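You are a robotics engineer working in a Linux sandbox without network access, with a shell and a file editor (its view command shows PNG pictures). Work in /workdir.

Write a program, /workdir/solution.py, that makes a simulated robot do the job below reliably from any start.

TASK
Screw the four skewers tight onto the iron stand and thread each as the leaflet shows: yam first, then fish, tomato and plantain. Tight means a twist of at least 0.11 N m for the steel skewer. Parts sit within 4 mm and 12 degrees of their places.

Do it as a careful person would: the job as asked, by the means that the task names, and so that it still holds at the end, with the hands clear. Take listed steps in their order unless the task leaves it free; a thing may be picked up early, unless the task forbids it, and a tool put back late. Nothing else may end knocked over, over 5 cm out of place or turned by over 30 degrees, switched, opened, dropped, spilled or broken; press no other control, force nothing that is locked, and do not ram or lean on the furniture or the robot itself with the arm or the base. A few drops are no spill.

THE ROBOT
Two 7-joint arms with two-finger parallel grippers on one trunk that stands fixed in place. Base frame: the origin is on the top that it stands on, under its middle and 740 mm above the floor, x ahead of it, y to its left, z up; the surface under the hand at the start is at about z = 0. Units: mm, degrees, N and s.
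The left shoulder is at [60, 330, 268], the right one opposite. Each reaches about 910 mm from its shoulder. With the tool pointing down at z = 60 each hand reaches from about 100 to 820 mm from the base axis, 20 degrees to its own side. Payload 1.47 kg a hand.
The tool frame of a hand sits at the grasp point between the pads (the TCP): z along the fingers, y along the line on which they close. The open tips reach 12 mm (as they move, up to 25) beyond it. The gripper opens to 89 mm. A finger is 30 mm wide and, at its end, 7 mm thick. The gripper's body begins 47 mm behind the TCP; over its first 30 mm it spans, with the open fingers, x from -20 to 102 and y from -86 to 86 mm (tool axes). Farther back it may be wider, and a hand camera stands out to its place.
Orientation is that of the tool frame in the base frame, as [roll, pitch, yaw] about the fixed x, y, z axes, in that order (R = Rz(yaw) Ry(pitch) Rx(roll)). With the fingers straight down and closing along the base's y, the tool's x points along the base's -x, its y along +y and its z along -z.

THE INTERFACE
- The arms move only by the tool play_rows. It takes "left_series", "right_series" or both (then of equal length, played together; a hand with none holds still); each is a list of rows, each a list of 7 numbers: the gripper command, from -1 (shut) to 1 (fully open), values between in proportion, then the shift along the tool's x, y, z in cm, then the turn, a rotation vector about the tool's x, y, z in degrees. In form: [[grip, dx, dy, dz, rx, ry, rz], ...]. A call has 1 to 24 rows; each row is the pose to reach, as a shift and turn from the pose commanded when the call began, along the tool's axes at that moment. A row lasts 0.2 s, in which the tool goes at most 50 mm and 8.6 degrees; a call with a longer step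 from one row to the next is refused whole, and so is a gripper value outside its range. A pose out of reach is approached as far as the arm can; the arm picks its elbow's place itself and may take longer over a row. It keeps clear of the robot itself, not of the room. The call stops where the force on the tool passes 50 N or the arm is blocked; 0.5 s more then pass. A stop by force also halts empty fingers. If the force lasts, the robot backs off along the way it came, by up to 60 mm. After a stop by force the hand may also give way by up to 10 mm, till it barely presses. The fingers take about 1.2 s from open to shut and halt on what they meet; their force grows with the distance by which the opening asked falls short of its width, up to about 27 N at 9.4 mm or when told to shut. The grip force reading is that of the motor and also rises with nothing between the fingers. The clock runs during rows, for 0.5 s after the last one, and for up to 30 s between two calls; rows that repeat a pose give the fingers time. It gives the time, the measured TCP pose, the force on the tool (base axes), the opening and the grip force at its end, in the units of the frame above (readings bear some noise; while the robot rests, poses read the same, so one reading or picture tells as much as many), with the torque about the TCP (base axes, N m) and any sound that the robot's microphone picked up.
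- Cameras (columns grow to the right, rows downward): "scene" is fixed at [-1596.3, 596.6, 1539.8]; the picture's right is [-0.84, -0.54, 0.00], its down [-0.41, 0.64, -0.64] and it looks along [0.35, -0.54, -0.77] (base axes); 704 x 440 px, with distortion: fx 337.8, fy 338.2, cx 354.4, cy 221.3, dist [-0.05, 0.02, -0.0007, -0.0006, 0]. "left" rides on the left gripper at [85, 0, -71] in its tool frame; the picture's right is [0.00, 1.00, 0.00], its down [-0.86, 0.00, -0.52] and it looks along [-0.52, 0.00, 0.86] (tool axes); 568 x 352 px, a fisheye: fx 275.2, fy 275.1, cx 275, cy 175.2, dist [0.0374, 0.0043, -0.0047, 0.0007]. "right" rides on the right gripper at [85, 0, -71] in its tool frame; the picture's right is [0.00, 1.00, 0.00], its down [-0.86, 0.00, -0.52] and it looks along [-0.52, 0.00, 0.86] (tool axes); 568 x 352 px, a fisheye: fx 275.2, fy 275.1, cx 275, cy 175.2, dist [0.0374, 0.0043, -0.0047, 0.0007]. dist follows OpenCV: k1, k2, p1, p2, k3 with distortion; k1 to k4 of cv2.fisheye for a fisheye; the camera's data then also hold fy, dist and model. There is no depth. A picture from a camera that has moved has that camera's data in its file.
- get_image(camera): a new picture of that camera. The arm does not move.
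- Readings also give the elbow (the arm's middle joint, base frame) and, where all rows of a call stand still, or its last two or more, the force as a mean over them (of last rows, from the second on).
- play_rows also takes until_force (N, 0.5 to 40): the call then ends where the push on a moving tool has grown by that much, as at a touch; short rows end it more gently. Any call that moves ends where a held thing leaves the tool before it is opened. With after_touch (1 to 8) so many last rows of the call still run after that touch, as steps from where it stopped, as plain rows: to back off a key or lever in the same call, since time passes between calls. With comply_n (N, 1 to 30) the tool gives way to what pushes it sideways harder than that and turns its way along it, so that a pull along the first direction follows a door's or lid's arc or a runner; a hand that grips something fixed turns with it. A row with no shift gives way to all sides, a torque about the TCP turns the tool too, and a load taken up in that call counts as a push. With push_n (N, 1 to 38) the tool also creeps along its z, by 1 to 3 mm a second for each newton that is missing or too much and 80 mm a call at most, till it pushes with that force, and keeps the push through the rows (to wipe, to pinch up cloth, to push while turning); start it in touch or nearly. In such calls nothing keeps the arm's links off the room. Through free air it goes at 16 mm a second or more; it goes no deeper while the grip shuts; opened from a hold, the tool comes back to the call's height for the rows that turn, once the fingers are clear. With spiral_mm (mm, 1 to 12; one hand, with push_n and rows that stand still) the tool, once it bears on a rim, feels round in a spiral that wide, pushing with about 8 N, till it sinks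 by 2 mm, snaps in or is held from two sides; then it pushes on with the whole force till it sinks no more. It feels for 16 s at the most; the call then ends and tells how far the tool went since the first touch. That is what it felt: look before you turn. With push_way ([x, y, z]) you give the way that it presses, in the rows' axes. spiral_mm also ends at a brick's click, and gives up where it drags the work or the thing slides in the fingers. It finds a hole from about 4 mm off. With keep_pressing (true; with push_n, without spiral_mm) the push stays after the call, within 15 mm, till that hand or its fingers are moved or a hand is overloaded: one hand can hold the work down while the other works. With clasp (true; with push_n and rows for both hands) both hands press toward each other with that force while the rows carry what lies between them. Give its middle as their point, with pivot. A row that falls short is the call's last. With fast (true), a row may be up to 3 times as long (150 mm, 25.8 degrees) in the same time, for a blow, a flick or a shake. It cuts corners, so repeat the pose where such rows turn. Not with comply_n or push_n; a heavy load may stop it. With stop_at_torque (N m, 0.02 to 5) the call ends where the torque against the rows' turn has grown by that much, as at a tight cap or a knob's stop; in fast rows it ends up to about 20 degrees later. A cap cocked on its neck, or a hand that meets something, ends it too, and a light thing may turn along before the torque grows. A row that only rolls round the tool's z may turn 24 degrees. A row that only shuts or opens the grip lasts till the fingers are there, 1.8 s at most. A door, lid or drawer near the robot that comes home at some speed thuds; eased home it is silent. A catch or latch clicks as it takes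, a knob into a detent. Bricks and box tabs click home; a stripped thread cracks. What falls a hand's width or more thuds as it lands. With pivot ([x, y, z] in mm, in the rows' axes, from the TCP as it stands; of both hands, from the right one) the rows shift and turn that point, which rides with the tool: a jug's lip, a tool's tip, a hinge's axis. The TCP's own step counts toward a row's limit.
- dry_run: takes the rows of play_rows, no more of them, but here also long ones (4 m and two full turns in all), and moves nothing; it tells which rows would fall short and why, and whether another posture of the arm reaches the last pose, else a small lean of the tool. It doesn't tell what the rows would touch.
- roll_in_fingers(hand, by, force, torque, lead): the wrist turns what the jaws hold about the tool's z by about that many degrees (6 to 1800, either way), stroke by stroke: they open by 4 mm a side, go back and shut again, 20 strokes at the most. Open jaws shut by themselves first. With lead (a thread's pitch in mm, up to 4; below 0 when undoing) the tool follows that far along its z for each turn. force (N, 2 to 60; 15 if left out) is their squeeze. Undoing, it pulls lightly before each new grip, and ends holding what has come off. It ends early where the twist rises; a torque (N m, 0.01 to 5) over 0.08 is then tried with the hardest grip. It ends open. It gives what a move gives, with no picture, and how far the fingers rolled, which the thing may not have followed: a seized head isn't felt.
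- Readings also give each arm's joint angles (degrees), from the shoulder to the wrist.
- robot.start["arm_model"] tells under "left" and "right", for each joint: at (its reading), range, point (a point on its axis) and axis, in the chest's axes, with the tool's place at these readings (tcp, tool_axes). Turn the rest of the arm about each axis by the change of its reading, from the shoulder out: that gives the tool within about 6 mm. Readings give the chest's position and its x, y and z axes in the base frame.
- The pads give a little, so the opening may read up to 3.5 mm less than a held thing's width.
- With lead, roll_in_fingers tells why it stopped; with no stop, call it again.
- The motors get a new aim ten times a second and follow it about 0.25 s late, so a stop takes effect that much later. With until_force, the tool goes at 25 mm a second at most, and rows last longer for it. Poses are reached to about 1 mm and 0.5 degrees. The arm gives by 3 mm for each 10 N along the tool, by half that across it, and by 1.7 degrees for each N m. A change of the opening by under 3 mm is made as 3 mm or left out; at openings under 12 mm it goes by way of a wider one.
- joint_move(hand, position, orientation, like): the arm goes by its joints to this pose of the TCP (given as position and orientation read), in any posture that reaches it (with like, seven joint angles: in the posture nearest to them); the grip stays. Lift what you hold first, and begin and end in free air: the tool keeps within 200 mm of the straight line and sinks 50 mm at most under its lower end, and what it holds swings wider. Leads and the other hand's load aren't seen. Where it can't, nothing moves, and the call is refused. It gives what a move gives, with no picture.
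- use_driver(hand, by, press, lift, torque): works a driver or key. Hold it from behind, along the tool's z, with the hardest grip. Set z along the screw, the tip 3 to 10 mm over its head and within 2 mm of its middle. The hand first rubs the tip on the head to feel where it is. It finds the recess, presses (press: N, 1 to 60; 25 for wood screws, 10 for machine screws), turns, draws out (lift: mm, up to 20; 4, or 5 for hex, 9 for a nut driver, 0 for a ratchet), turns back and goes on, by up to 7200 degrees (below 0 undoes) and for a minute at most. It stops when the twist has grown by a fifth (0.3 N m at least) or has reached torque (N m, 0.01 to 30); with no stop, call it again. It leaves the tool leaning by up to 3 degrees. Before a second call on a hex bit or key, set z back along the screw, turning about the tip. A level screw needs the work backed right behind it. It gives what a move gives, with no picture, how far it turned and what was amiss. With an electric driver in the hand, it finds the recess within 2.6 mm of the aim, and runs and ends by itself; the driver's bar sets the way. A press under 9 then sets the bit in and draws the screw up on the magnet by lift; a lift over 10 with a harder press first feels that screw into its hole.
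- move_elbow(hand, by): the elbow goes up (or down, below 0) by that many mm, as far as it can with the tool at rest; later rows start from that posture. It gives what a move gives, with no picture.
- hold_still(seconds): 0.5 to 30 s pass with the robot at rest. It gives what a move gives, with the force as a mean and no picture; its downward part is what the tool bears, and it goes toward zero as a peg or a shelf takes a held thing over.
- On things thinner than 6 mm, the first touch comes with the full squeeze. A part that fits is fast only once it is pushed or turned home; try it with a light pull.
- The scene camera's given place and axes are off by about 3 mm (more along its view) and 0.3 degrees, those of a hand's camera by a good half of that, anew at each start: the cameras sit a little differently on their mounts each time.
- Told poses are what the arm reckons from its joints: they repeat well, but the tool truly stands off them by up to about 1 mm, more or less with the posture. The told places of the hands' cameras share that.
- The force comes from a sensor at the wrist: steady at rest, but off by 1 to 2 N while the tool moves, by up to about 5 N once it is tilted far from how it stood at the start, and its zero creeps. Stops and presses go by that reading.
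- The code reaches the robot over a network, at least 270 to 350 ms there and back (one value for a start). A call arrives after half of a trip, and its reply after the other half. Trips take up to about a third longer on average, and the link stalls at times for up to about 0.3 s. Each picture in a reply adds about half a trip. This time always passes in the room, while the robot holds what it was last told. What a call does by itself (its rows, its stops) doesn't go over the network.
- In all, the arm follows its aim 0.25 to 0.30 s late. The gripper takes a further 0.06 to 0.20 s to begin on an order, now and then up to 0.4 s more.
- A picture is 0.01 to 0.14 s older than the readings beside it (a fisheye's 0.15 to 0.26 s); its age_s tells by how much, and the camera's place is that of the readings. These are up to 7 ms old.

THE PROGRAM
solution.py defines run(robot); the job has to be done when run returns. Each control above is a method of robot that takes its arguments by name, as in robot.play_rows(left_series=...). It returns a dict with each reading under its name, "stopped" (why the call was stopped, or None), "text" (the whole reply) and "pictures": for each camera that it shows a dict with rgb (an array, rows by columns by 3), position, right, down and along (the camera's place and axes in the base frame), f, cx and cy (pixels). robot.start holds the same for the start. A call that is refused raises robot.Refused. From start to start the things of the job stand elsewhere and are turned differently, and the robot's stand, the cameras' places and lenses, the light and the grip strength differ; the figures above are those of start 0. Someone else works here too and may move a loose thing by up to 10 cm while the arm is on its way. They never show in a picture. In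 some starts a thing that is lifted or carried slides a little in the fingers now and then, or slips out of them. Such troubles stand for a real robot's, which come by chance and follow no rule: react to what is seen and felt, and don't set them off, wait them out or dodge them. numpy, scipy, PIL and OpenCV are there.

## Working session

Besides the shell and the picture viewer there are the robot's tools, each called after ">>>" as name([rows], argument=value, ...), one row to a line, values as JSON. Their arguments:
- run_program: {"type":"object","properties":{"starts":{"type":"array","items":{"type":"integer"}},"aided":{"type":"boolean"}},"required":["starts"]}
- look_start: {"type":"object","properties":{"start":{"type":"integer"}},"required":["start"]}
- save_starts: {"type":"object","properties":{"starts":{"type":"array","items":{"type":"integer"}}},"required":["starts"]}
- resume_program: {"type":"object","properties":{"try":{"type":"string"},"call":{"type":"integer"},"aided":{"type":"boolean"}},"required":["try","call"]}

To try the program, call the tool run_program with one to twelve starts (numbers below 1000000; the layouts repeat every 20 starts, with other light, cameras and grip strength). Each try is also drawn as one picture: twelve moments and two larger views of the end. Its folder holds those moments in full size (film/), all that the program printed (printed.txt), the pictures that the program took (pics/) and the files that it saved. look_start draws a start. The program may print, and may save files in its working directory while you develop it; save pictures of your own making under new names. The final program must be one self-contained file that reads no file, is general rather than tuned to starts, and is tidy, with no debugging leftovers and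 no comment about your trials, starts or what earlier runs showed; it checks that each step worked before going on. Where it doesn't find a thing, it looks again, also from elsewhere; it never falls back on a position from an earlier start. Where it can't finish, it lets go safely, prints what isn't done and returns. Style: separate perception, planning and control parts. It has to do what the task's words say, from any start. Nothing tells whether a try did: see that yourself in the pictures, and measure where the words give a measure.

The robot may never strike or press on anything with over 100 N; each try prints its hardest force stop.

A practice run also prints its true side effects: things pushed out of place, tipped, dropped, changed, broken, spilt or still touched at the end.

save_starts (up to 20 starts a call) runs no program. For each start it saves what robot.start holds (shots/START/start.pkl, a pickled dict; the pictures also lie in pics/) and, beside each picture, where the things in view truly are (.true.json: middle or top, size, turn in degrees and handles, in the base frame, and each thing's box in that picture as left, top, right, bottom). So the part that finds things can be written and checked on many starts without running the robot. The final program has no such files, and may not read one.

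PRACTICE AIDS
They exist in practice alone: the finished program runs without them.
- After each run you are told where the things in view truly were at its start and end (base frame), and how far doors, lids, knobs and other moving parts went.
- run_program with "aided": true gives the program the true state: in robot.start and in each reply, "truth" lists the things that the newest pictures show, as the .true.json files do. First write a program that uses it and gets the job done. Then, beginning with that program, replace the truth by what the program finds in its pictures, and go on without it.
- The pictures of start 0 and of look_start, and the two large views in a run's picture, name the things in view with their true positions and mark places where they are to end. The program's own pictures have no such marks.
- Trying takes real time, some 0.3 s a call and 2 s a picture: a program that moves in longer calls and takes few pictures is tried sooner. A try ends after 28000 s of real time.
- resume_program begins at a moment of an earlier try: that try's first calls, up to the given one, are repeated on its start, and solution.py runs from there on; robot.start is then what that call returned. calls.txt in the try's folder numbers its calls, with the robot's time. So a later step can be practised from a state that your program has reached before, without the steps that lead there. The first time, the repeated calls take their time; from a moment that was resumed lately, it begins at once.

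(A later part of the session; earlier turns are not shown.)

```bash
cd /workdir; cat src/p3_parts.py src/p4_plan.py
```

```text
# ---- loose skewers and pieces of food --------------------------------------------------


LEAST_OUTLINE = {YAM: 0.55, FISH: 0.33, TOMATO: 0.75, PLANTAIN: 0.6}
FALLEN_LEVEL = FOOT_RADIUS + TRAY_FLOOR / 2


@dataclass(eq=False)
class Skewer:
    place: np.ndarray
    quality: float
    floor: float = TRAY_FLOOR


@dataclass(eq=False)
class Fallen:
    """A skewer on its side: the middle of its foot, and the way that its tip points."""
    place: np.ndarray
    yaw: float
    quality: float


@dataclass(eq=False)
class Piece:
    food: Food
    place: np.ndarray
    yaw: float
    quality: float
    pinkness: float
    floor: float = TRAY_FLOOR


def steel_on_tray(view):
    """Light where steel shows against the teal tray or shade."""
    return 2 * view.red - view.logs[..., 1]


def steel_on_wood(view):
    """Light where steel shows against the wooden top."""
    return view.logs[..., 2] - view.red


def ring_colours(view, centre, radii, z):
    """Log colours (n, 3) on rings round a centre."""
    rings = centre + np.array(radii)[:, None, None] * heading(np.arange(0, 360, 10))
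    return view.sample(lifted(rings, z), view.logs)[0].reshape(-1, 3)


def tints(logs):
    """Warmth (red over green) and yellowness (green over blue) of log colours."""
    return logs[..., 0] - logs[..., 1], logs[..., 1] - logs[..., 2]


def find_standing_skewers(view, steel, near, reach):
    """The upright skewers, found by the tops of their feet in an image that shows steel light."""
    z = TRAY_FLOOR + FOOT_HEIGHT
    places, votes = ring_votes(view, steel, near, reach, z, (FOOT_RADIUS - 3, FOOT_RADIUS + 3), 0.35, 1.5)
    found = []
    for guess in peaks(places, votes, 0.55, 13):
        centre, quality = fit_disc(view, steel, guess, z, FOOT_RADIUS, 0.25)
        warmth, yellowness = tints(np.median(ring_colours(view, centre, [6.0, 8.0], z), 0))
        if quality > 0.55 and -0.12 < warmth < 0.25 and yellowness < 0.35:
            if rod_edges(view, centre + 0.75 * NUDGES, z + 5, TRAY_FLOOR + SKEWER_LENGTH).max() > 0.5:
                found.append(Skewer(centre, quality))
    return found


def fit_fallen(view, steel, near):
    """The skewer on its side that best fits a foot seen near a place."""
    def score(poses):
        feet, along, across = poses[:, None, :2], heading(poses[:, 2:]), heading(poses[:, 2:] + 90)

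        def edge(lengths, offsets, outward, runs, soft):
            outline = feet + np.reshape(lengths, (-1, 1)) * along + np.reshape(offsets, (-1, 1)) * across
            step = edge_step(view, steel, outline, outward, FALLEN_LEVEL, 2.0)
            return np.tanh(step.reshape(len(poses), runs, -1).mean(2) / soft)

        # The foot's flanks mirror the ground, so they are sampled twice as far apart as the other edges.
        rod = np.minimum(*(edge(np.linspace(13, 85, 30), s * ROD_RADIUS, s * across, 5, 0.06) for s in (1, -1)))
        sides = np.minimum(*(edge(np.linspace(-6, 6, 7), s * 10.0, 2 * s * across, 1, 0.08) for s in (1, -1)))
        ends = sum(edge(s * FOOT_HEIGHT / 2, [-8, -7, -6, 6, 7, 8], s * along, 1, 0.12) for s in (1, -1))
        foot = 0.5 * sides[:, 0] + 0.25 * ends[:, 0]
        return 0.3 * (rod.mean(1) + foot) + 0.4 * np.minimum(rod.mean(1), foot)

    poses = np.array([(*near + 2.0 * nudge, yaw) for nudge in NUDGES for yaw in range(0, 360, 2)])
    best, quality = climb(score, poses[np.argmax(score(poses))], [1.2, 1.2, 1.2])
    teal = max(0.0, 0.05 - np.percentile(tints(ring_colours(view, best[:2], [6.5], FALLEN_LEVEL))[0], 25))
    return Fallen(best[:2], best[2], quality - teal)


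def find_fallen_skewers(view, near, reach):
    """The skewers that lie on their sides. Steel is warmer than the teal tray and less yellow than wood or food."""
    found = []
    for steel in (np.subtract(*tints(view.logs)), steel_on_wood(view)):
        places, votes = ring_votes(view, steel, near, reach, FALLEN_LEVEL, (5.0, 17.0), 0.08, 1.5)
        found += [fit_fallen(view, steel, guess) for guess in peaks(places, votes, 0.5, 13)
                  if abs(np.median(tints(ring_colours(view, guess, [3.0, 6.0], FALLEN_LEVEL))[0]) - 0.1) < 0.25]
    return [fallen for fallen in found if fallen.quality > 0.45]


def food_round(view, hole, z, pale):
    """The food whose colours lie round a hole (or None), and how pink it is. Pale flesh is taken as told."""
    warmths, yellows = tints(ring_colours(view, hole, [5.0, 7.0, 9.0, 11.0], z))
    if np.percentile(warmths - yellows, 75) > 0.45:
        return TOMATO, 0.0
    logs = ring_colours(view, hole, [6.5, 8.0, 9.5, 11.0], z)
    warmths, yellows = tints(logs)
    red, warmth, yellowness = np.median(logs[:, 0]), np.median(warmths), np.median(yellows)
    if np.mean(np.abs(logs[:, 0] - red) < 0.4) < 0.88 or warmth < -0.05 or yellowness < 0:
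        return None, 0.0
    glare = (np.exp(red) / 261) ** 4
    marbling = np.percentile(warmths, 90) - np.percentile(warmths, 10)
    return PLANTAIN if warmth + yellowness > 0.85 - 0.37 * glare else pale, float(warmth + 2 * marbling - yellowness)


def side_outline(food, yaws):
    """Points and outward normals (yaws, n, 2) round a piece, in four runs of equal length."""
    angles = np.arange(-41.25, 315, 7.5)
    if not food.square:
        normals = heading(angles + yaws[:, None])
        return food.width / 2 * normals, normals
    sides = np.round(angles / 90) * 90 + yaws[:, None]
    along = wrap(angles, 90) / 45 * 11.0
    return 15.2 * heading(sides) + along[:, None] * heading(sides + 90), heading(sides)


def fit_outline(view, food, centre):
    """The turn of a piece, and how much of its outline shows (0 to 1)."""
    yaws = np.arange(-45.0, 45.0, 3.0) if food.square else np.zeros(1)
    points, normals = side_outline(food, yaws)
    facing = np.sum(normals * (view.place[:2] - centre - points), -1) / (view.place[2] - TRAY_FLOOR)
    if food is TOMATO:
        z = TRAY_FLOOR + food.height / 2 - 5.5 * np.tanh(facing)
    else:
        z = TRAY_FLOOR + np.where(facing > 0, 3.0, food.height - 3)
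    steps = np.stack([edge_step(view, view.logs, centre + points + slack * normals, normals, z, 1.5)
                      for slack in (-1.5, -0.5, 0.5, 1.5)])
    if food is FISH:
        warmth, yellowness = tints(steps)
        strength = np.tanh((warmth - yellowness) / 0.15)
    else:
        strength = np.tanh(np.linalg.norm(steps, axis=-1) / 0.45)
    scores = strength.reshape(4, len(yaws), 4, -1).mean(3).max(0).mean(1)
    scores = ndimage.gaussian_filter1d(scores, 2.0, mode="wrap")
    return float(yaws[np.argmax(scores)]), float(scores.max())


def fit_hole(view, near, top):
    return fit_disc(view, -view.red, near, top - 1.0, HOLE_RADIUS, 0.25)


def find_pieces(view, near, reach, pale):
    """The pieces of food that lie with their holes upright."""
    z = TRAY_FLOOR + 22.0
    places, votes = ring_votes(view, view.red, near, reach, z, (7.0, 1.0), 0.4, 1.25)
    found = []
    for guess in peaks(places, votes, 0.7, 13):
        food, pinkness = food_round(view, guess, z, pale)
        if food is None:
            continue
        top = TRAY_FLOOR + food.height
        centre, hole = fit_hole(view, view.on_level(view.pixels(at(guess, z)), top - 1), top)
        if hole < 0.75:
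            continue
        yaw, outline = fit_outline(view, food, centre)
        if outline > LEAST_OUTLINE[food]:
            found.append(Piece(food, centre, yaw, hole + outline, pinkness))
    return found


def beyond(outline, place):
    """How far a place lies outside an outline; without one, nothing lies outside."""
    return 0.0 if outline is None else -cv2.pointPolygonTest(outline, place.tolist(), True)


def on_its_floor(view, thing, tray):
    """Parts are sought at a tray's level; one found beyond the tray's outline lies lower, on the bare top."""
    if beyond(tray, thing.place) < TRAY_MARGIN:
        return thing
    top = FOOT_HEIGHT if isinstance(thing, Skewer) else thing.food.height
    return replace(thing, place=view.on_level(view.pixels(at(thing.place, TRAY_FLOOR + top)), top), floor=0.0)


def slide_of_held(view, offset):
    """How far a held piece has slid down from the tool offset of its top's middle, and how well its hole shows."""
    fits = []
    for slide in (0.0, 4.0, 8.0, 12.0):
        top = view.from_tool(offset + slide * UP)
        centre, quality = fit_hole(view, top, top[2])
        fits.append((quality, view.to_tool(at(centre, top[2] - 1.0))))
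    quality, seen = max(fits, key=lambda fit: fit[0])
    camera = view.to_tool(view.place)
    hole = camera + (seen - camera) * (offset[0] - camera[0]) / (seen[0] - camera[0])
    return hole[2] - 1.0 - offset[2], quality


def colour_match(logs, food):
    """Which of these log colours could be this food's."""
    warmth, yellowness = tints(logs)
    if food is TOMATO:
        return warmth > 0.9
    if food is PLANTAIN:
        return (yellowness > 0.6) & (warmth > 0.1) & (warmth < 0.85)
    if food is FISH:
        return (warmth > 0.03) & (warmth < 0.7) & (yellowness < warmth + 0.1)
    return (warmth > -0.05) & (warmth < 0.3) & (yellowness > warmth + 0.1) & (yellowness < 0.6)


def shows_on_skewer(view, food, stud, top):
    """The share of a ring round a skewer, at the height of a piece's top, that has the food's colour."""
    radii = {TOMATO: [8.0, 10.0, 12.0], PLANTAIN: [6.0, 8.5, 11.0]}.get(food, [9.0, 11.0, 13.0])
    logs = ring_colours(view, stud, radii, top - 7 if food is TOMATO else top)
    dish = np.percentile(ring_colours(view, stud, [20.0, 24.0], BOSS_TOP)[:, 0], 25)
    return float(np.mean(colour_match(logs, food) & (logs[:, 0] > dish + 0.5)))


# ======================================================================================
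# Planning
# ======================================================================================

SHOULDERS = {"left": np.array([60.0, 330.0]), "right": np.array([60.0, -330.0])}
USUAL_YAW = {"left": 90.0, "right": -90.0}
OTHER_SIDE = {"left": "right", "right": "left"}

TRAVEL_HEIGHT = 192.0
FINGER_ROOM, BRUSH = 52.0, 3.0
WRIST_BEHIND_TCP, WRIST_RANGE = 247.0, 160.0
PAD_MIDDLE = np.array([0.0, 0.0, 16.0])
PAD_CORNER = np.array([-15.0, 0.0, 25.0])

# The skewers go on from the far side, so that the leaning hand always has a free way to the next foot.
MOUNTING_ORDER = (2, 3, 1, 0)
FOOT_LEAN, FOOT_YAW, FOOT_STROKE = 45.0, 80.0, 28.0
FOOT_OPENING, FOOT_GRIP_HEIGHT = 36.0, 18.5
ROD_OPENING, ROD_GRIP_HEIGHT = 28.0, 91.0

# A fallen skewer is laid on the bare top before the left shoulder, where the hand has room to lean either way.
LAYING_PLACE, LAYING_YAW, STANDING_PLACE = np.array([520.0, 260.0]), 120.0, np.array([470.0, 335.0])
LYING_SLOPE, RAISING_LEAN, RAISING_HOLD = 5.5, 50.0, 48.0


@dataclass
class Pose:
    position: np.ndarray
    yaw: float
    lean: float = 0.0

    @property
    def axes(self):
        return hand_axes(self.yaw, self.lean)

    def point(self, offset):
        return self.position + self.axes @ offset

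    def shifted(self, vector):
        return Pose(self.position + vector, self.yaw, self.lean)

    def at_height(self, z):
        return Pose(at(self.position, z), self.yaw, self.lean)

    def is_like(self, other):
        return apart(self.position, other.position) < 4 and abs(self.yaw - other.yaw) < 40 and self.lean == other.lean

    def towards(self, goal, share):
        return Pose(self.position + share * (goal.position - self.position),
                    self.yaw + share * (goal.yaw - self.yaw), self.lean + share * (goal.lean - self.lean))


@dataclass
class Grip:
    thing: object
    pose: Pose
    opening: float
    merit: float


def pose_putting(offset, point, yaw, lean=0.0):
    """The pose that puts a point of the tool frame on a place."""
    return Pose(point - hand_axes(yaw, lean) @ offset, yaw, lean)


def middle_yaw(side, place):
    """The yaw at which the wrist stands in the middle of its range over a place."""
    return bearing(place[:2] - SHOULDERS[side]) + 2 * USUAL_YAW[side]


def wrist_yaws(side, place, yaws):
    """Those of the yaws that the wrist can take over a place, counted as its range runs."""
    middle = middle_yaw(side, place)
    return [middle + off for off in wrap(np.asarray(yaws, float) - middle) if abs(off) <= WRIST_RANGE]


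def reachable_yaw(side, place, yaw):
    middle = middle_yaw(side, place)
    return float(np.clip(yaw, middle - WRIST_RANGE, middle + WRIST_RANGE))


def wrist_radius(side, pose):
    return apart(pose.point(np.array([0.0, 0.0, -WRIST_BEHIND_TCP])), SHOULDERS[side])


@lru_cache(maxsize=None)
def hand_skin(gap):
    """Points on the outside of the hand, in its tool frame."""
    points = []
    for low, high in hand_boxes(gap):
        lines = [np.linspace(a, b, int((b - a) / 5) + 2) for a, b in zip(low, high)]
        grid = np.stack(np.meshgrid(*lines), -1).reshape(-1, 3)
        points.append(grid[((grid == low) | (grid == high)).any(1)])
    return np.concatenate(points)


def clearance(pose, gap, posts):
    """The least distance between the hand and posts, each an upright cylinder (x, y, radius, top)."""
    skin = pose.position + hand_skin(gap) @ pose.axes.T
    least = 50.0
    for x, y, radius, top in posts:
        low = skin[skin[:, 2] < top + least]
        if len(low):
            aside, above = np.hypot(low[:, 0] - x, low[:, 1] - y) - radius, low[:, 2] - top
            least = min(least, np.hypot(np.maximum(aside, 0), np.maximum(above, 0)).min())
    return least


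def thinned(posts, by):
    return [(x, y, radius - by, top) for x, y, radius, top in posts]


def posts_of(thing):
    if isinstance(thing, Skewer):
        return [(*thing.place, FOOT_RADIUS, thing.floor + FOOT_HEIGHT),
                (*thing.place, ROD_RADIUS, thing.floor + SKEWER_LENGTH)]
    return [(*thing.place, thing.food.width / 2 + 2 * thing.food.square, thing.floor + thing.food.height)]


def posts_of_stand(stand, stack_tops):
    posts = [(*stand.centre, RIM_RADIUS, RIM_HEIGHT)]
    for index, top in enumerate(stack_tops):
        if top is not None:
            posts += [(*stand.stud(index), ROD_RADIUS, MOUNTED_TIP), (*stand.stud(index), 18.0, top)]
    return posts


def piece_grip_pose(piece, yaw, lean):
    """The pads round a piece, with their lowest corner just over its floor."""
    slope = np.radians(abs(lean))
    height = piece.floor + 2 + 9 * np.cos(slope) + 15 * np.sin(slope)
    return pose_putting(PAD_MIDDLE, at(piece.place, height), yaw, lean)


def piece_grips(side, piece, posts, brush):
    """The ways to take a piece, the fingers brushing its neighbours by so many mm at most.

    The hand leans only for a piece that lies too near its shoulder for an upright hand.
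    """
    posts = thinned(posts, brush)
    yaws = piece.yaw + np.arange(0, 360, 90) if piece.food.square else np.arange(0, 360, 15)
    distance = apart(piece.place, SHOULDERS[side])
    grips = []
    for lean in (0.0,) if distance > 235 else (0.0, -12.0, -18.0, -24.0, -30.0):
        for yaw in wrist_yaws(side, piece.place, yaws):
            pose = piece_grip_pose(piece, yaw, lean)
            if wrist_radius(side, pose) < (228 if lean else 205):
                continue
            for slack in (14.0, 9.0):
                room = clearance(pose, piece.food.width + slack, posts)
                if room > 0.5:
                    merit = (min(room, 5) + slack / 2 - abs(lean) / 2 + min(distance, 235) / 20 + distance / 500
                             - abs(yaw - USUAL_YAW[side] * (2 if lean else 1)) / 90)
                    grips.append(Grip(piece, pose, piece.food.width + slack, merit))
                    break
    return grips


def threading_yaw(side, stand, index, grip_yaw):
    """The yaw that sets a piece square to the stand, and as nearly as may be the way round that it lay."""
    yaws = wrist_yaws(side, stand.stud(index), stand.yaw + np.arange(0, 360, 90))
    return min(yaws, key=lambda yaw: (abs(wrap(yaw - grip_yaw, 180)) > 45, abs(yaw - 0.8 * USUAL_YAW[side])))


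def rod_grip_pose(side, skewer, posts):
    """The upright hand round a loose skewer's rod, turned so that it has room."""
    def merit(pose):
        return min(clearance(pose, ROD_OPENING, posts), 8.0) - abs(pose.yaw - USUAL_YAW[side]) / 30

    yaws = wrist_yaws(side, skewer.place, np.arange(0, 360, 15))
    return max((Pose(at(skewer.place, skewer.floor + ROD_GRIP_HEIGHT), yaw) for yaw in yaws), key=merit)


def yaws_along(side, fallen):
    """The yaws that set the pads along a fallen skewer; first the one that keeps the camera off the far side."""
    return sorted(wrist_yaws(side, fallen.place, [fallen.yaw, fallen.yaw + 180]), key=lambda yaw: -heading(yaw)[0])


def fallen_grips(side, fallen, posts):
    """The ways for the upright hand to take a fallen skewer, the best first: by its foot, or along its rod."""
    grips = []
    for along, opening in ((-4.0, 34.0), (-13.0, 30.0), (32.0, 16.0), (52.0, 16.0), (72.0, 16.0)):
        pose = Pose(at(fallen.place + along * heading(fallen.yaw), PAD_CORNER[2] + 2), yaws_along(side, fallen)[0])
        room = clearance(pose, opening, thinned(posts, BRUSH))
        if room > 0.5:
            grips.append(Grip(fallen, pose, opening, min(room, BRUSH + 2) - abs(along) / 40))
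    return sorted(grips, key=lambda grip: -grip.merit)


def laying_pose(side, fallen, pose):
    """The pose that lays a fallen skewer, held from this one, at the laying place."""
    yaw = wrist_yaws(side, LAYING_PLACE, [LAYING_YAW + pose.yaw - fallen.yaw])[0]
    foot = pose.axes.T @ at(fallen.place - pose.position[:2], 0.0)
    return pose_putting(foot, at(LAYING_PLACE, PAD_CORNER[2] + 2), yaw)


def raising_pose(fallen):
    """The hand leans over a lying skewer's tip and holds its rod with the corners of the pads."""
    hold = at(fallen.place + RAISING_HOLD * heading(fallen.yaw), 0.0)
    return pose_putting(PAD_CORNER, hold, LAYING_YAW + wrap(fallen.yaw - LAYING_YAW), RAISING_LEAN)


def foot_grip_pose(stud, yaw, z=FOOT_GRIP_HEIGHT):
    """The leaning hand passes the rod and reaches the skewer's foot with the corners of its pads."""
    return pose_putting(PAD_CORNER, at(stud, z), yaw, FOOT_LEAN)


def foot_grip_yaw(stud, posts):
    """The yaw at which a tightening stroke begins, so that it has room all the way."""
    def merit(yaw):
        room = min(clearance(foot_grip_pose(stud, yaw - turned), FOOT_OPENING, posts) for turned in (0, FOOT_STROKE))
        return min(room, 12.0) - abs(yaw - FOOT_YAW) / 20

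    return max(FOOT_YAW + np.arange(-30.0, 51.0, 5.0), key=merit)


def clear_height(start, end, posts, margin):
    """The top of the highest post within a margin of the way between two places."""
    way = np.linspace(start[:2], end[:2], 60)
    return max([top for x, y, radius, top in posts if np.hypot(*(way - (x, y)).T).min() < radius + margin], default=0.0)
```

```bash
cd /workdir; cat src/p5_hand.py; sed -n 1,330p src/p6_job.py
```

```text
# ======================================================================================
# Control
# ======================================================================================

FULL_OPENING = 89.0
ROWS_A_CALL = 24
EASY_POSTURE = [13, -21, 0, 123, 0, 78, -77]


class Setback(Exception):
    """A step went wrong in a way that another try may mend."""


class Hand:
    """One arm with its gripper and camera. It keeps the commanded pose, to which all rows refer."""

    def __init__(self, robot, side):
        self.robot, self.side = robot, side
        self.read(robot.start)
        self.opening = min(self.gap, FULL_OPENING)
        self.settled = True
        self.adopt_measured()
        picture = robot.start["pictures"][side]
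        self.mount = Mount(self.axes.T @ (picture["position"] - self.position), camera_axes(picture) @ self.axes)

    def read(self, reply):
        def reading(name):
            return np.array(reply[f"{self.side}_{name}"], float)

        self.position, self.axes = reading("position"), turn("xyz", reading("orientation"))
        self.force, self.moment, self.joints = reading("force"), reading("moment"), reading("joint angles")
        self.gap, self.squeeze = float(reading("finger_gap")), float(reading("finger_force"))

    def adopt_measured(self):
        """Take the measured pose for the commanded one, with its yaw counted as the wrist is wound."""
        upright = self.axes @ hand_axes(0.0)
        wound = middle_yaw(self.side, self.position) + np.sign(USUAL_YAW[self.side]) * self.joints[6]
        yaw = wound + wrap(bearing(upright[:2, 1]) - 90 - wound)
        self.aim = Pose(self.position, yaw, bearing([upright[2, 2], -upright[2, 0]]))
        self.aim_axes = self.axes

    def point(self, offset):
        """Where the readings put a point of the tool frame."""
        return self.position + self.axes @ offset

    def presses(self):
        return self.squeeze > 0.9 and self.gap > max(self.opening, 2.5)

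    def holds(self):
        """Whether the fingers press on something. A reading that says no is checked by a second one."""
        if not self.presses():
            self.play([self.aim] * 2)
        return self.presses()

    def is_off_aim(self):
        twist = np.degrees(Rotation.from_matrix(self.aim_axes.T @ self.axes).magnitude())
        return np.linalg.norm(self.position - self.aim.position) > 6 or twist > 4

    def rows(self, poses):
        grip = 2 * self.opening / FULL_OPENING - 1
        rows = [[grip, *self.aim_axes.T @ (pose.position - self.aim.position) / 10,
                 *Rotation.from_matrix(self.aim_axes.T @ pose.axes).as_rotvec(degrees=True)] for pose in poses]
        return {f"{self.side}_series": np.round(rows, 4).tolist()}

    def play(self, poses, touch=None):
        """Play one call of rows. Tells whether they ran to their end or were stopped by the touch asked for."""
        reply = self.robot.play_rows(**self.rows(poses), **({"until_force": touch} if touch else {}))
        self.read(reply)
        stop, last = reply["stopped"], poses[-1]
        self.settled = not stop and len(poses) > 1 and poses[-2] is last
        if stop and "as much as was asked" in stop:
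            line = last.position - self.aim.position
            share = (self.position - self.aim.position) @ line / max(line @ line, 1e-6)
            self.aim = self.aim.towards(last, float(np.clip(share, 0, 1)))
            self.aim_axes = self.aim.axes
            return False
        self.aim, self.aim_axes = last, last.axes
        if stop or "out of reach" in reply["text"]:
            self.adopt_measured()
            raise Setback(f"the {self.side} hand {stop or 'fell short of its pose'}")
        if self.is_off_aim():
            self.rest()
            if self.is_off_aim():
                self.adopt_measured()
                raise Setback(f"the {self.side} hand stands off its pose")
        return True

    def move(self, goal, pace=35.0, turn_pace=8.0, touch=None, settle=False):
        """Go straight to a pose. With touch (N), stop at a push that large. Tells whether the hand got there."""
        start = self.aim
        count = int(max(np.linalg.norm(goal.position - start.position) / pace,
                        np.hypot(goal.yaw - start.yaw, goal.lean - start.lean) / turn_pace)) + 1
        poses = [start.towards(goal, (row + 1) / count) for row in range(count)]
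        poses += poses[-1:] * (2 * settle)
        return all(self.play(poses[row:row + ROWS_A_CALL], touch) for row in range(0, len(poses), ROWS_A_CALL))

    def shift(self, vector, **manner):
        return self.move(self.aim.shifted(vector), **manner)

    def to_height(self, z, **manner):
        return self.move(self.aim.at_height(z), **manner)

    def rise(self, z=TRAVEL_HEIGHT, **manner):
        if self.aim.position[2] < z - 1:
            self.to_height(z, **manner)

    def travel(self, goal, opening=None, height=TRAVEL_HEIGHT):
        """Up, across above the skewers' tips, and down."""
        if apart(goal.position, self.aim.position) > 4 or abs(goal.yaw - self.aim.yaw) > 6:
            self.rise(height)
            self.lift_elbow()
        self.opening = opening or self.opening
        if goal.position[2] < min(height, self.aim.position[2]) - 1:
            self.move(goal.at_height(min(height, self.aim.position[2])))
        self.move(goal, settle=True)

    def roll(self, degrees, shift):
        """Turn the upright hand round its own axis; the yaw grows by these degrees."""
        self.move(Pose(self.aim.position + shift, self.aim.yaw + degrees), turn_pace=23.0)

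    def rest(self):
        if not self.settled:
            self.play([self.aim] * 2)

    def set_opening(self, opening):
        self.opening = opening
        self.play([self.aim])

    def trim(self, offset, place, tolerance=0.5):
        """Bring a point of the tool frame over a place, as closely as the joints allow."""
        for _ in range(3):
            self.rest()
            error = place[:2] - self.point(offset)[:2]
            if np.linalg.norm(error) < tolerance:
                return
            self.shift(at(0.8 * error, 0.0), settle=True)

    def look(self):
        self.rest()
        picture = self.robot.get_image(camera=self.side)["pictures"][self.side]
        return View(picture, self.position, self.gap, self.mount)

    def look_from(self, pose, **way):
        self.travel(pose, **way)
        return self.look()

    def lift_elbow(self):
        """The elbow creeps sideways as the arm works; bring it back up before a joint runs out of range."""
        if abs(self.joints[2]) > 40 and abs(self.joints[1]) > 15:
            self.read(self.robot.move_elbow(hand=self.side, by=200))
            self.settled = False

    def untangle(self):
        """Bring an arm whose shoulder, elbow or wrist has swung over back into the usual posture."""
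        if abs(self.joints[1]) > 80 or abs(self.joints[2]) > 90 or abs(self.joints[4]) > 100:
            with suppress(Setback):
                self.rise(260.0)
            goal = Pose(at((420.0, 0.75 * SHOULDERS[self.side][1]), 320.0), USUAL_YAW[self.side])
            self.read(self.robot.joint_move(hand=self.side, position=goal.position.tolist(),
                                            orientation=[180.0, 0.0, -goal.yaw], like=EASY_POSTURE))
            self.aim, self.aim_axes, self.settled = goal, goal.axes, False

    def twist_about(self, place):
        """The torque on the tool about the upright axis through a place."""
        return self.moment[2] + np.cross(self.position - at(place, 0.0), self.force)[2] / 1000


# ======================================================================================
# The job
# ======================================================================================

TRIES, SPIN_STROKES = 5, 6
TIGHT, SURELY_TIGHT = 0.11, 0.18
ENGAGED = BOSS_TOP + 5.5
LOWEST_OVER_SKEWER = MOUNTED_TIP - 43.0
# The room under the hand for a carried skewer, even one that has slid down to the ends of the pads.
DANGLE = SKEWER_LENGTH + PAD_CORNER[2] + 6

SURVEY_HEIGHT = 240.0
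SURVEY_PLACES = {"left": [(330, 160), (330, 30)], "right": [(330, -390), (330, -270), (330, -110)]}
SECOND_SURVEY_PLACES = {"left": [(450, 310), (270, 250), (270, 120), (270, -10), (360, 60)],
                        "right": [(300, -480), (280, -350), (280, -220), (360, -300)]}
FALLEN_SURVEY_POSES = [Pose(np.array([x, y, SURVEY_HEIGHT]), yaw) for x, y, yaw in (
    (380, 30, 90), (330, 20, 180), (330, 160, 180), (380, 180, 90), (480, 300, 120))]
PARKING = {"left": Pose(np.array([330.0, 350.0, 260.0]), 90.0), "right": Pose(np.array([330.0, -520.0, 260.0]), -90.0)}


def ground_in_sight(view):
    """The middle of the ground that a camera sees past the fingers."""
    return view.from_tool(np.array([-20.0, 0.0, 0.0]))[:2]


def kind_of(thing):
    return getattr(thing, "food", Skewer)


def merged(things):
    """One of each thing that several views show: of the kind that most of them tell, the one seen best."""
    things, kept = sorted(things, key=lambda thing: -thing.quality), []
    while things:
        same = [thing for thing in things if apart(thing.place, things[0].place) < 16]
        kinds = [kind_of(thing) for thing in same]
        kept.append(max(same, key=lambda thing: kinds.count(kind_of(thing))))
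        things = [thing for thing in things if thing not in same]
    return kept


def nearest(things, place, within):
    return min((thing for thing in things if apart(thing.place, place) < within),
               key=lambda thing: apart(thing.place, place), default=None)


class Job:
    def __init__(self, robot):
        self.hands = {side: Hand(robot, side) for side in SHOULDERS}
        self.stands = {}
        self.loose = []
        self.pale = {}
        self.trays = {}
        self.stacks = [None] * 4
        self.twists = [0.0] * 4
        self.refused = []
        self.not_confirmed = []
        self.taken_at = {}
        self.free_places = []
        self.upset = False

    # ---- what is known -----------------------------------------------------------------

    def stack_tops(self):
        return [None if stack is None else BOSS_TOP + FOOT_HEIGHT + sum(food.height for food in stack)
                for stack in self.stacks]

    def posts(self, hand, but=None):
        return posts_of_stand(self.stands[hand.side], self.stack_tops()) + [
            post for thing in self.loose if thing is not but for post in posts_of(thing)]

    def all_of(self, kind):
        return [thing for thing in self.loose if kind_of(thing) is kind]

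    def side_of(self, place):
        return "left" if place[1] > self.stands["right"].centre[1] else "right"

    def use(self, side):
        """The hand of this side, with the other one out of its way."""
        self.park(self.hands[OTHER_SIDE[side]])
        self.hands[side].untangle()
        return self.hands[side]

    def park(self, hand):
        if apart(hand.aim.position, PARKING[hand.side].position) > 5:
            hand.travel(PARKING[hand.side], height=SURVEY_HEIGHT)

    # ---- looking -----------------------------------------------------------------------

    def survey_views(self, hand, again=False):
        places, yaw = (SECOND_SURVEY_PLACES, 0.0) if again else (SURVEY_PLACES, USUAL_YAW[hand.side])
        poses = [Pose(at(place, SURVEY_HEIGHT), reachable_yaw(hand.side, place, yaw)) for place in places[hand.side]]
        return [hand.look_from(pose, opening=FULL_OPENING) for pose in poses]

    def things_in(self, view, near, reach, side):
        found = find_pieces(view, near, reach, self.pale[side])
        if None in self.stacks:
            found += find_standing_skewers(view, steel_on_tray(view), near, reach)
            if apart(near, STANDING_PLACE) < reach:
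                found += find_standing_skewers(view, steel_on_wood(view), STANDING_PLACE, 25)
        centre = self.stands[side].centre
        return [on_its_floor(view, thing, self.trays.get(self.side_of(thing.place)))
                for thing in found if apart(thing.place, centre) > RIM_RADIUS + 5]

    def take_stock(self, side, views):
        """Replace what is known of the loose things on one side of the stand by what these views show."""
        found = merged(thing for view in views for thing in self.things_in(view, ground_in_sight(view), 220, side))
        self.loose = [thing for thing in self.loose if self.side_of(thing.place) != side]
        self.loose += [thing for thing in found if self.side_of(thing.place) == side and not self.is_mirage(thing)]

    def is_mirage(self, thing):
        """Whether closer looks have twice failed to show such a thing at this place."""
        return sum(kind_of(other) is kind_of(thing) and apart(other.place, thing.place) < 6
                   for other in self.not_confirmed) >= 2

    def survey(self, side, again=False):
        hand = self.use(side)
        self.take_stock(side, self.survey_views(hand) + (self.survey_views(hand, True) if again else []))

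    def find_stand(self, hand, views):
        for again in (False, True):
            views = self.survey_views(hand, True) if again else views
            for view in reversed(views):
                centre = locate_stand(view, ground_in_sight(view), 180.0)
                if centre is not None:
                    return centre
        raise Setback("the stand is nowhere to be seen")

    def calibrate(self, hand, near):
        """Measure the camera's seat on the hand, and the stand as this hand reckons it."""
        usual = USUAL_YAW[hand.side]
        for low in (130.0, 150.0, 170.0):
            stations = ((low + 90, usual), (low, 1.94 * usual), (low, usual), (low, 0.0))
            views = [hand.look_from(Pose(at(near, z), yaw), height=z) for z, yaw in stations]
            fit = fit_camera_mount(views, near)
            if fit is not None:
                hand.mount.error, centre = fit
                self.stands[hand.side] = Stand(centre, stand_yaw(views, centre, 0.0, 45.0, self.stack_tops())[0])
                return
            near = self.find_stand(hand, views)
        raise Setback(f"the {hand.side} camera shows no clear rim of the stand")

    def first_look(self):
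        for hand in self.hands.values():
            hand.untangle()
        views, centre = {}, None
        for side in ("right", "left"):
            hand = self.use(side)
            views[side] = self.survey_views(hand)
            centre = self.find_stand(hand, views[side]) if centre is None else centre
            self.calibrate(hand, centre)
            for view in views[side]:
                view.correct(hand.mount.error)

        def pinkness(side):
            self.pale[side] = YAM
            self.take_stock(side, views[side])
            return np.median([piece.pinkness for piece in self.all_of(YAM) if self.side_of(piece.place) == side] or [0])

        self.pale[max(views, key=pinkness)] = FISH
        for side in views:
            self.take_stock(side, views[side])
        if any(len(self.all_of(kind)) != 4 for kind in (Skewer, *LAYERS)):
            for side in views:
                self.survey(side, again=True)
        for side in views:
            places = [thing.place for thing in self.loose if self.side_of(thing.place) == side]
            self.trays[side] = cv2.convexHull(np.float32(places)) if places else None

    def sight_stand(self, hand, height=TRAVEL_HEIGHT):
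        """Measure the stand afresh from over its middle, following it if it has moved, and see which studs are bare."""
        stand = self.stands[hand.side]
        for attempt in range(4):
            above = at(stand.centre, height + 20 * attempt)
            views = [hand.look_from(Pose(above, share * USUAL_YAW[hand.side]), height=height) for share in (0.2, 1.0)]
            centres = [centre for centre in (locate_stand(view, stand.centre, 130.0) for view in views)
                       if centre is not None]
            if not centres:
                continue
            moved, stand.centre = apart(np.mean(centres, 0), stand.centre), np.mean(centres, 0)
            if moved < 10 and len(centres) == 2:
                for index in range(4):
                    if self.twists[index] < TIGHT and not self.stacks[index]:
                        self.stacks[index] = [] if bears_skewer(views, stand, index) else None
                stand.yaw = stand_yaw(views, stand.centre, stand.yaw, 44.0, self.stack_tops())[0]
                return
        raise Setback("the stand doesn't show clearly")

    def stand_is_in_place(self, hand, view):
        stand = self.stands[hand.side]
        centre = locate_stand(view, stand.centre)
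        return centre is not None and apart(centre, stand.centre) < 2.0

    def confirm(self, hand, thing):
        """Look at a thing from above it. Tells whether it is still there; if not, the side is surveyed again."""
        found = self.things_in(hand.look(), thing.place, 90, hand.side)
        self.loose += [other for other in found if nearest(self.loose, other.place, 16) is None]
        match = nearest([other for other in found if kind_of(other) is kind_of(thing)], thing.place, 6)
        if match is None:
            print("A part is no longer where it was seen; looking for it again.")
            self.not_confirmed.append(thing)
            self.survey(hand.side)
            return False
        vars(thing).update(vars(match))
        return True

    # ---- a skewer that has fallen over --------------------------------------------------

    def fallen_in(self, view, near, reach):
        """The fallen skewers that a view shows round the tray, or where they are stood up."""
        def possible(place):
            if apart(place, self.stands["left"].centre) < RIM_RADIUS or nearest(self.loose, place, 20):
                return False
            return beyond(self.trays["left"], place) < 60 or apart(place, (LAYING_PLACE + STANDING_PLACE) / 2) < 90

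        return [fallen for fallen in find_fallen_skewers(view, near, reach) if possible(fallen.place)]

    def sight_fallen(self, hand, guess):
        """Look closely along a skewer that is thought to lie there; gives it, or None."""
        pose = Pose(at(guess.place, 165.0), yaws_along(hand.side, guess)[0])
        found = self.fallen_in(hand.look_from(pose, opening=FULL_OPENING), guess.place, 30)
        return next((fallen for fallen in merged(found) if fallen.quality > 0.6), None)

    def find_fallen(self, hand):
        views = [hand.look_from(pose, opening=FULL_OPENING) for pose in FALLEN_SURVEY_POSES]
        found = [fallen for view in views for fallen in self.fallen_in(view, ground_in_sight(view), 200)]
        for guess in merged(found)[:4]:
            fallen = self.sight_fallen(hand, guess)
            if fallen is not None and fallen_grips(hand.side, fallen, self.posts(hand)):
                return fallen
        self.not_confirmed.clear()
        raise Setback("no loose skewer is in sight with room for the fingers round it")

    def close_on_fallen(self, hand, pose, opening):
        """Feel down round a fallen skewer and grip it. Tells whether the hand got low enough and holds it."""
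        hand.travel(pose.shifted(45.0 * UP), opening=opening)
        hand.move(pose, pace=4, touch=3.0)
        if hand.position[2] > pose.position[2] + 11:
            return False
        hand.shift(1.2 * UP)
        hand.set_opening(0.0)
        self.taken_at[hand.side] = hand.aim
        return hand.holds()

    def lay_ready(self, hand, fallen):
        """Carry a fallen skewer to the laying place; gives it as it then lies."""
        for grip in fallen_grips(hand.side, fallen, self.posts(hand)):
            if self.close_on_fallen(hand, grip.pose, grip.opening):
                goal = laying_pose(hand.side, fallen, grip.pose)
                hand.travel(goal.shifted(30.0 * UP))
                self.set_down(hand, goal)
                laid = self.sight_fallen(hand, Fallen(LAYING_PLACE, LAYING_YAW, 0.0))
                if laid is None:
                    raise Setback("the fallen skewer doesn't show where it was laid")
                return laid
            hand.set_opening(grip.opening)
        raise Setback("the fingers find no hold on the fallen skewer")

    def raise_fallen(self, hand):
        """Take a fallen skewer with the hand leaning one way and stand it up with the hand leaning the other."""
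        fallen = self.find_fallen(hand)
        print("A skewer has fallen over; standing it up again.")
        if apart(fallen.place, LAYING_PLACE) > 25 or abs(wrap(fallen.yaw - LAYING_YAW)) > 30:
            fallen = self.lay_ready(hand, fallen)
        if not self.close_on_fallen(hand, raising_pose(fallen), ROD_OPENING):
            raise Setback("the fingers missed the fallen skewer's rod")
        underside = at(fallen.place - FOOT_HEIGHT / 2 * heading(fallen.yaw), FOOT_RADIUS + 1.5)
        foot = hand.axes.T @ (underside - hand.position)
        goal = pose_putting(foot, at(STANDING_PLACE, 0.0), LAYING_YAW, RAISING_LEAN - 90 - LYING_SLOPE)
        hand.shift(60.0 * UP)
        hand.move(goal.shifted(30.0 * UP), settle=True)
        self.set_down(hand, goal.shifted(-5.0 * UP))
        hand.untangle()
        self.loose.append(Skewer(STANDING_PLACE, 0.0, floor=0.0))

    # ---- skewers -----------------------------------------------------------------------

    def take_skewer(self, hand):
        """Grip the skewer nearest to the stand by its rod. Gives the tool offset of its foot's underside."""
        for _ in range(2 * TRIES):
            if not self.all_of(Skewer):
                self.survey(hand.side, again=True)
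            if not self.all_of(Skewer):
                self.raise_fallen(hand)
            skewer = nearest(self.all_of(Skewer), self.stands[hand.side].centre, np.inf)
            pose = rod_grip_pose(hand.side, skewer, self.posts(hand, but=skewer))
            hand.travel(pose.at_height(175.0), opening=ROD_OPENING)
            if self.confirm(hand, skewer):
                return self.grip_rod(hand, skewer)
        raise Setback("no skewer stays where it was seen")

    def grip_rod(self, hand, skewer):
        hand.move(Pose(at(skewer.place, 165.0), hand.aim.yaw))
        if not hand.to_height(skewer.floor + ROD_GRIP_HEIGHT, pace=5, touch=4.0):
            raise Setback("the fingers met something on their way down to a skewer")
        hand.trim(np.zeros(3), skewer.place, 0.7)
        hand.set_opening(0.0)
        view = hand.look()
        if not hand.holds():
            self.not_confirmed.append(skewer)
            raise Setback("the fingers missed the skewer")
        self.loose.remove(skewer)
        self.taken_at[hand.side] = hand.aim
        foot_top = skewer.floor + FOOT_HEIGHT
        centre, quality = fit_disc(view, steel_on_tray(view), skewer.place, foot_top, FOOT_RADIUS, 0.25)
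        place = (centre + skewer.place) / 2 if quality > 0.5 else skewer.place
        return view.to_tool(at(place, skewer.floor)) * [1, 0, 1]

    def feel_down(self, hand, foot, place):
        """Lower a held skewer at a place till it goes no farther; gives the height of its foot there."""
        hand.rise(STUD_TOP + 11 + foot[2], pace=3)
        if not hand.move(pose_putting(foot, at(place, STUD_TOP + 10), hand.aim.yaw), pace=5, touch=4.0, settle=True):
            return hand.point(foot)[2]
        hand.trim(foot, place)
        for _ in range(3):
            before = hand.point(foot)[2]
            hand.to_height(BOSS_TOP - 2 + foot[2], pace=2, touch=2.5)
            if hand.point(foot)[2] < ENGAGED or hand.point(foot)[2] > before - 0.7:
                break
        if not hand.holds():
            raise Setback("the skewer slipped out of the fingers")
        if hand.point(foot)[2] < BOSS_TOP - 1:
            raise Setback("there is no stud under the skewer's foot")
        return hand.point(foot)[2]

    def seat_skewer(self, hand, index, foot):
        """Carry a held skewer to a stud and set its foot over the thread."""
        stand = self.stands[hand.side]

        def over_stud():
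            return pose_putting(foot, at(stand.stud(index), 0.0), USUAL_YAW[hand.side]).at_height(STUD_TOP + DANGLE)
```

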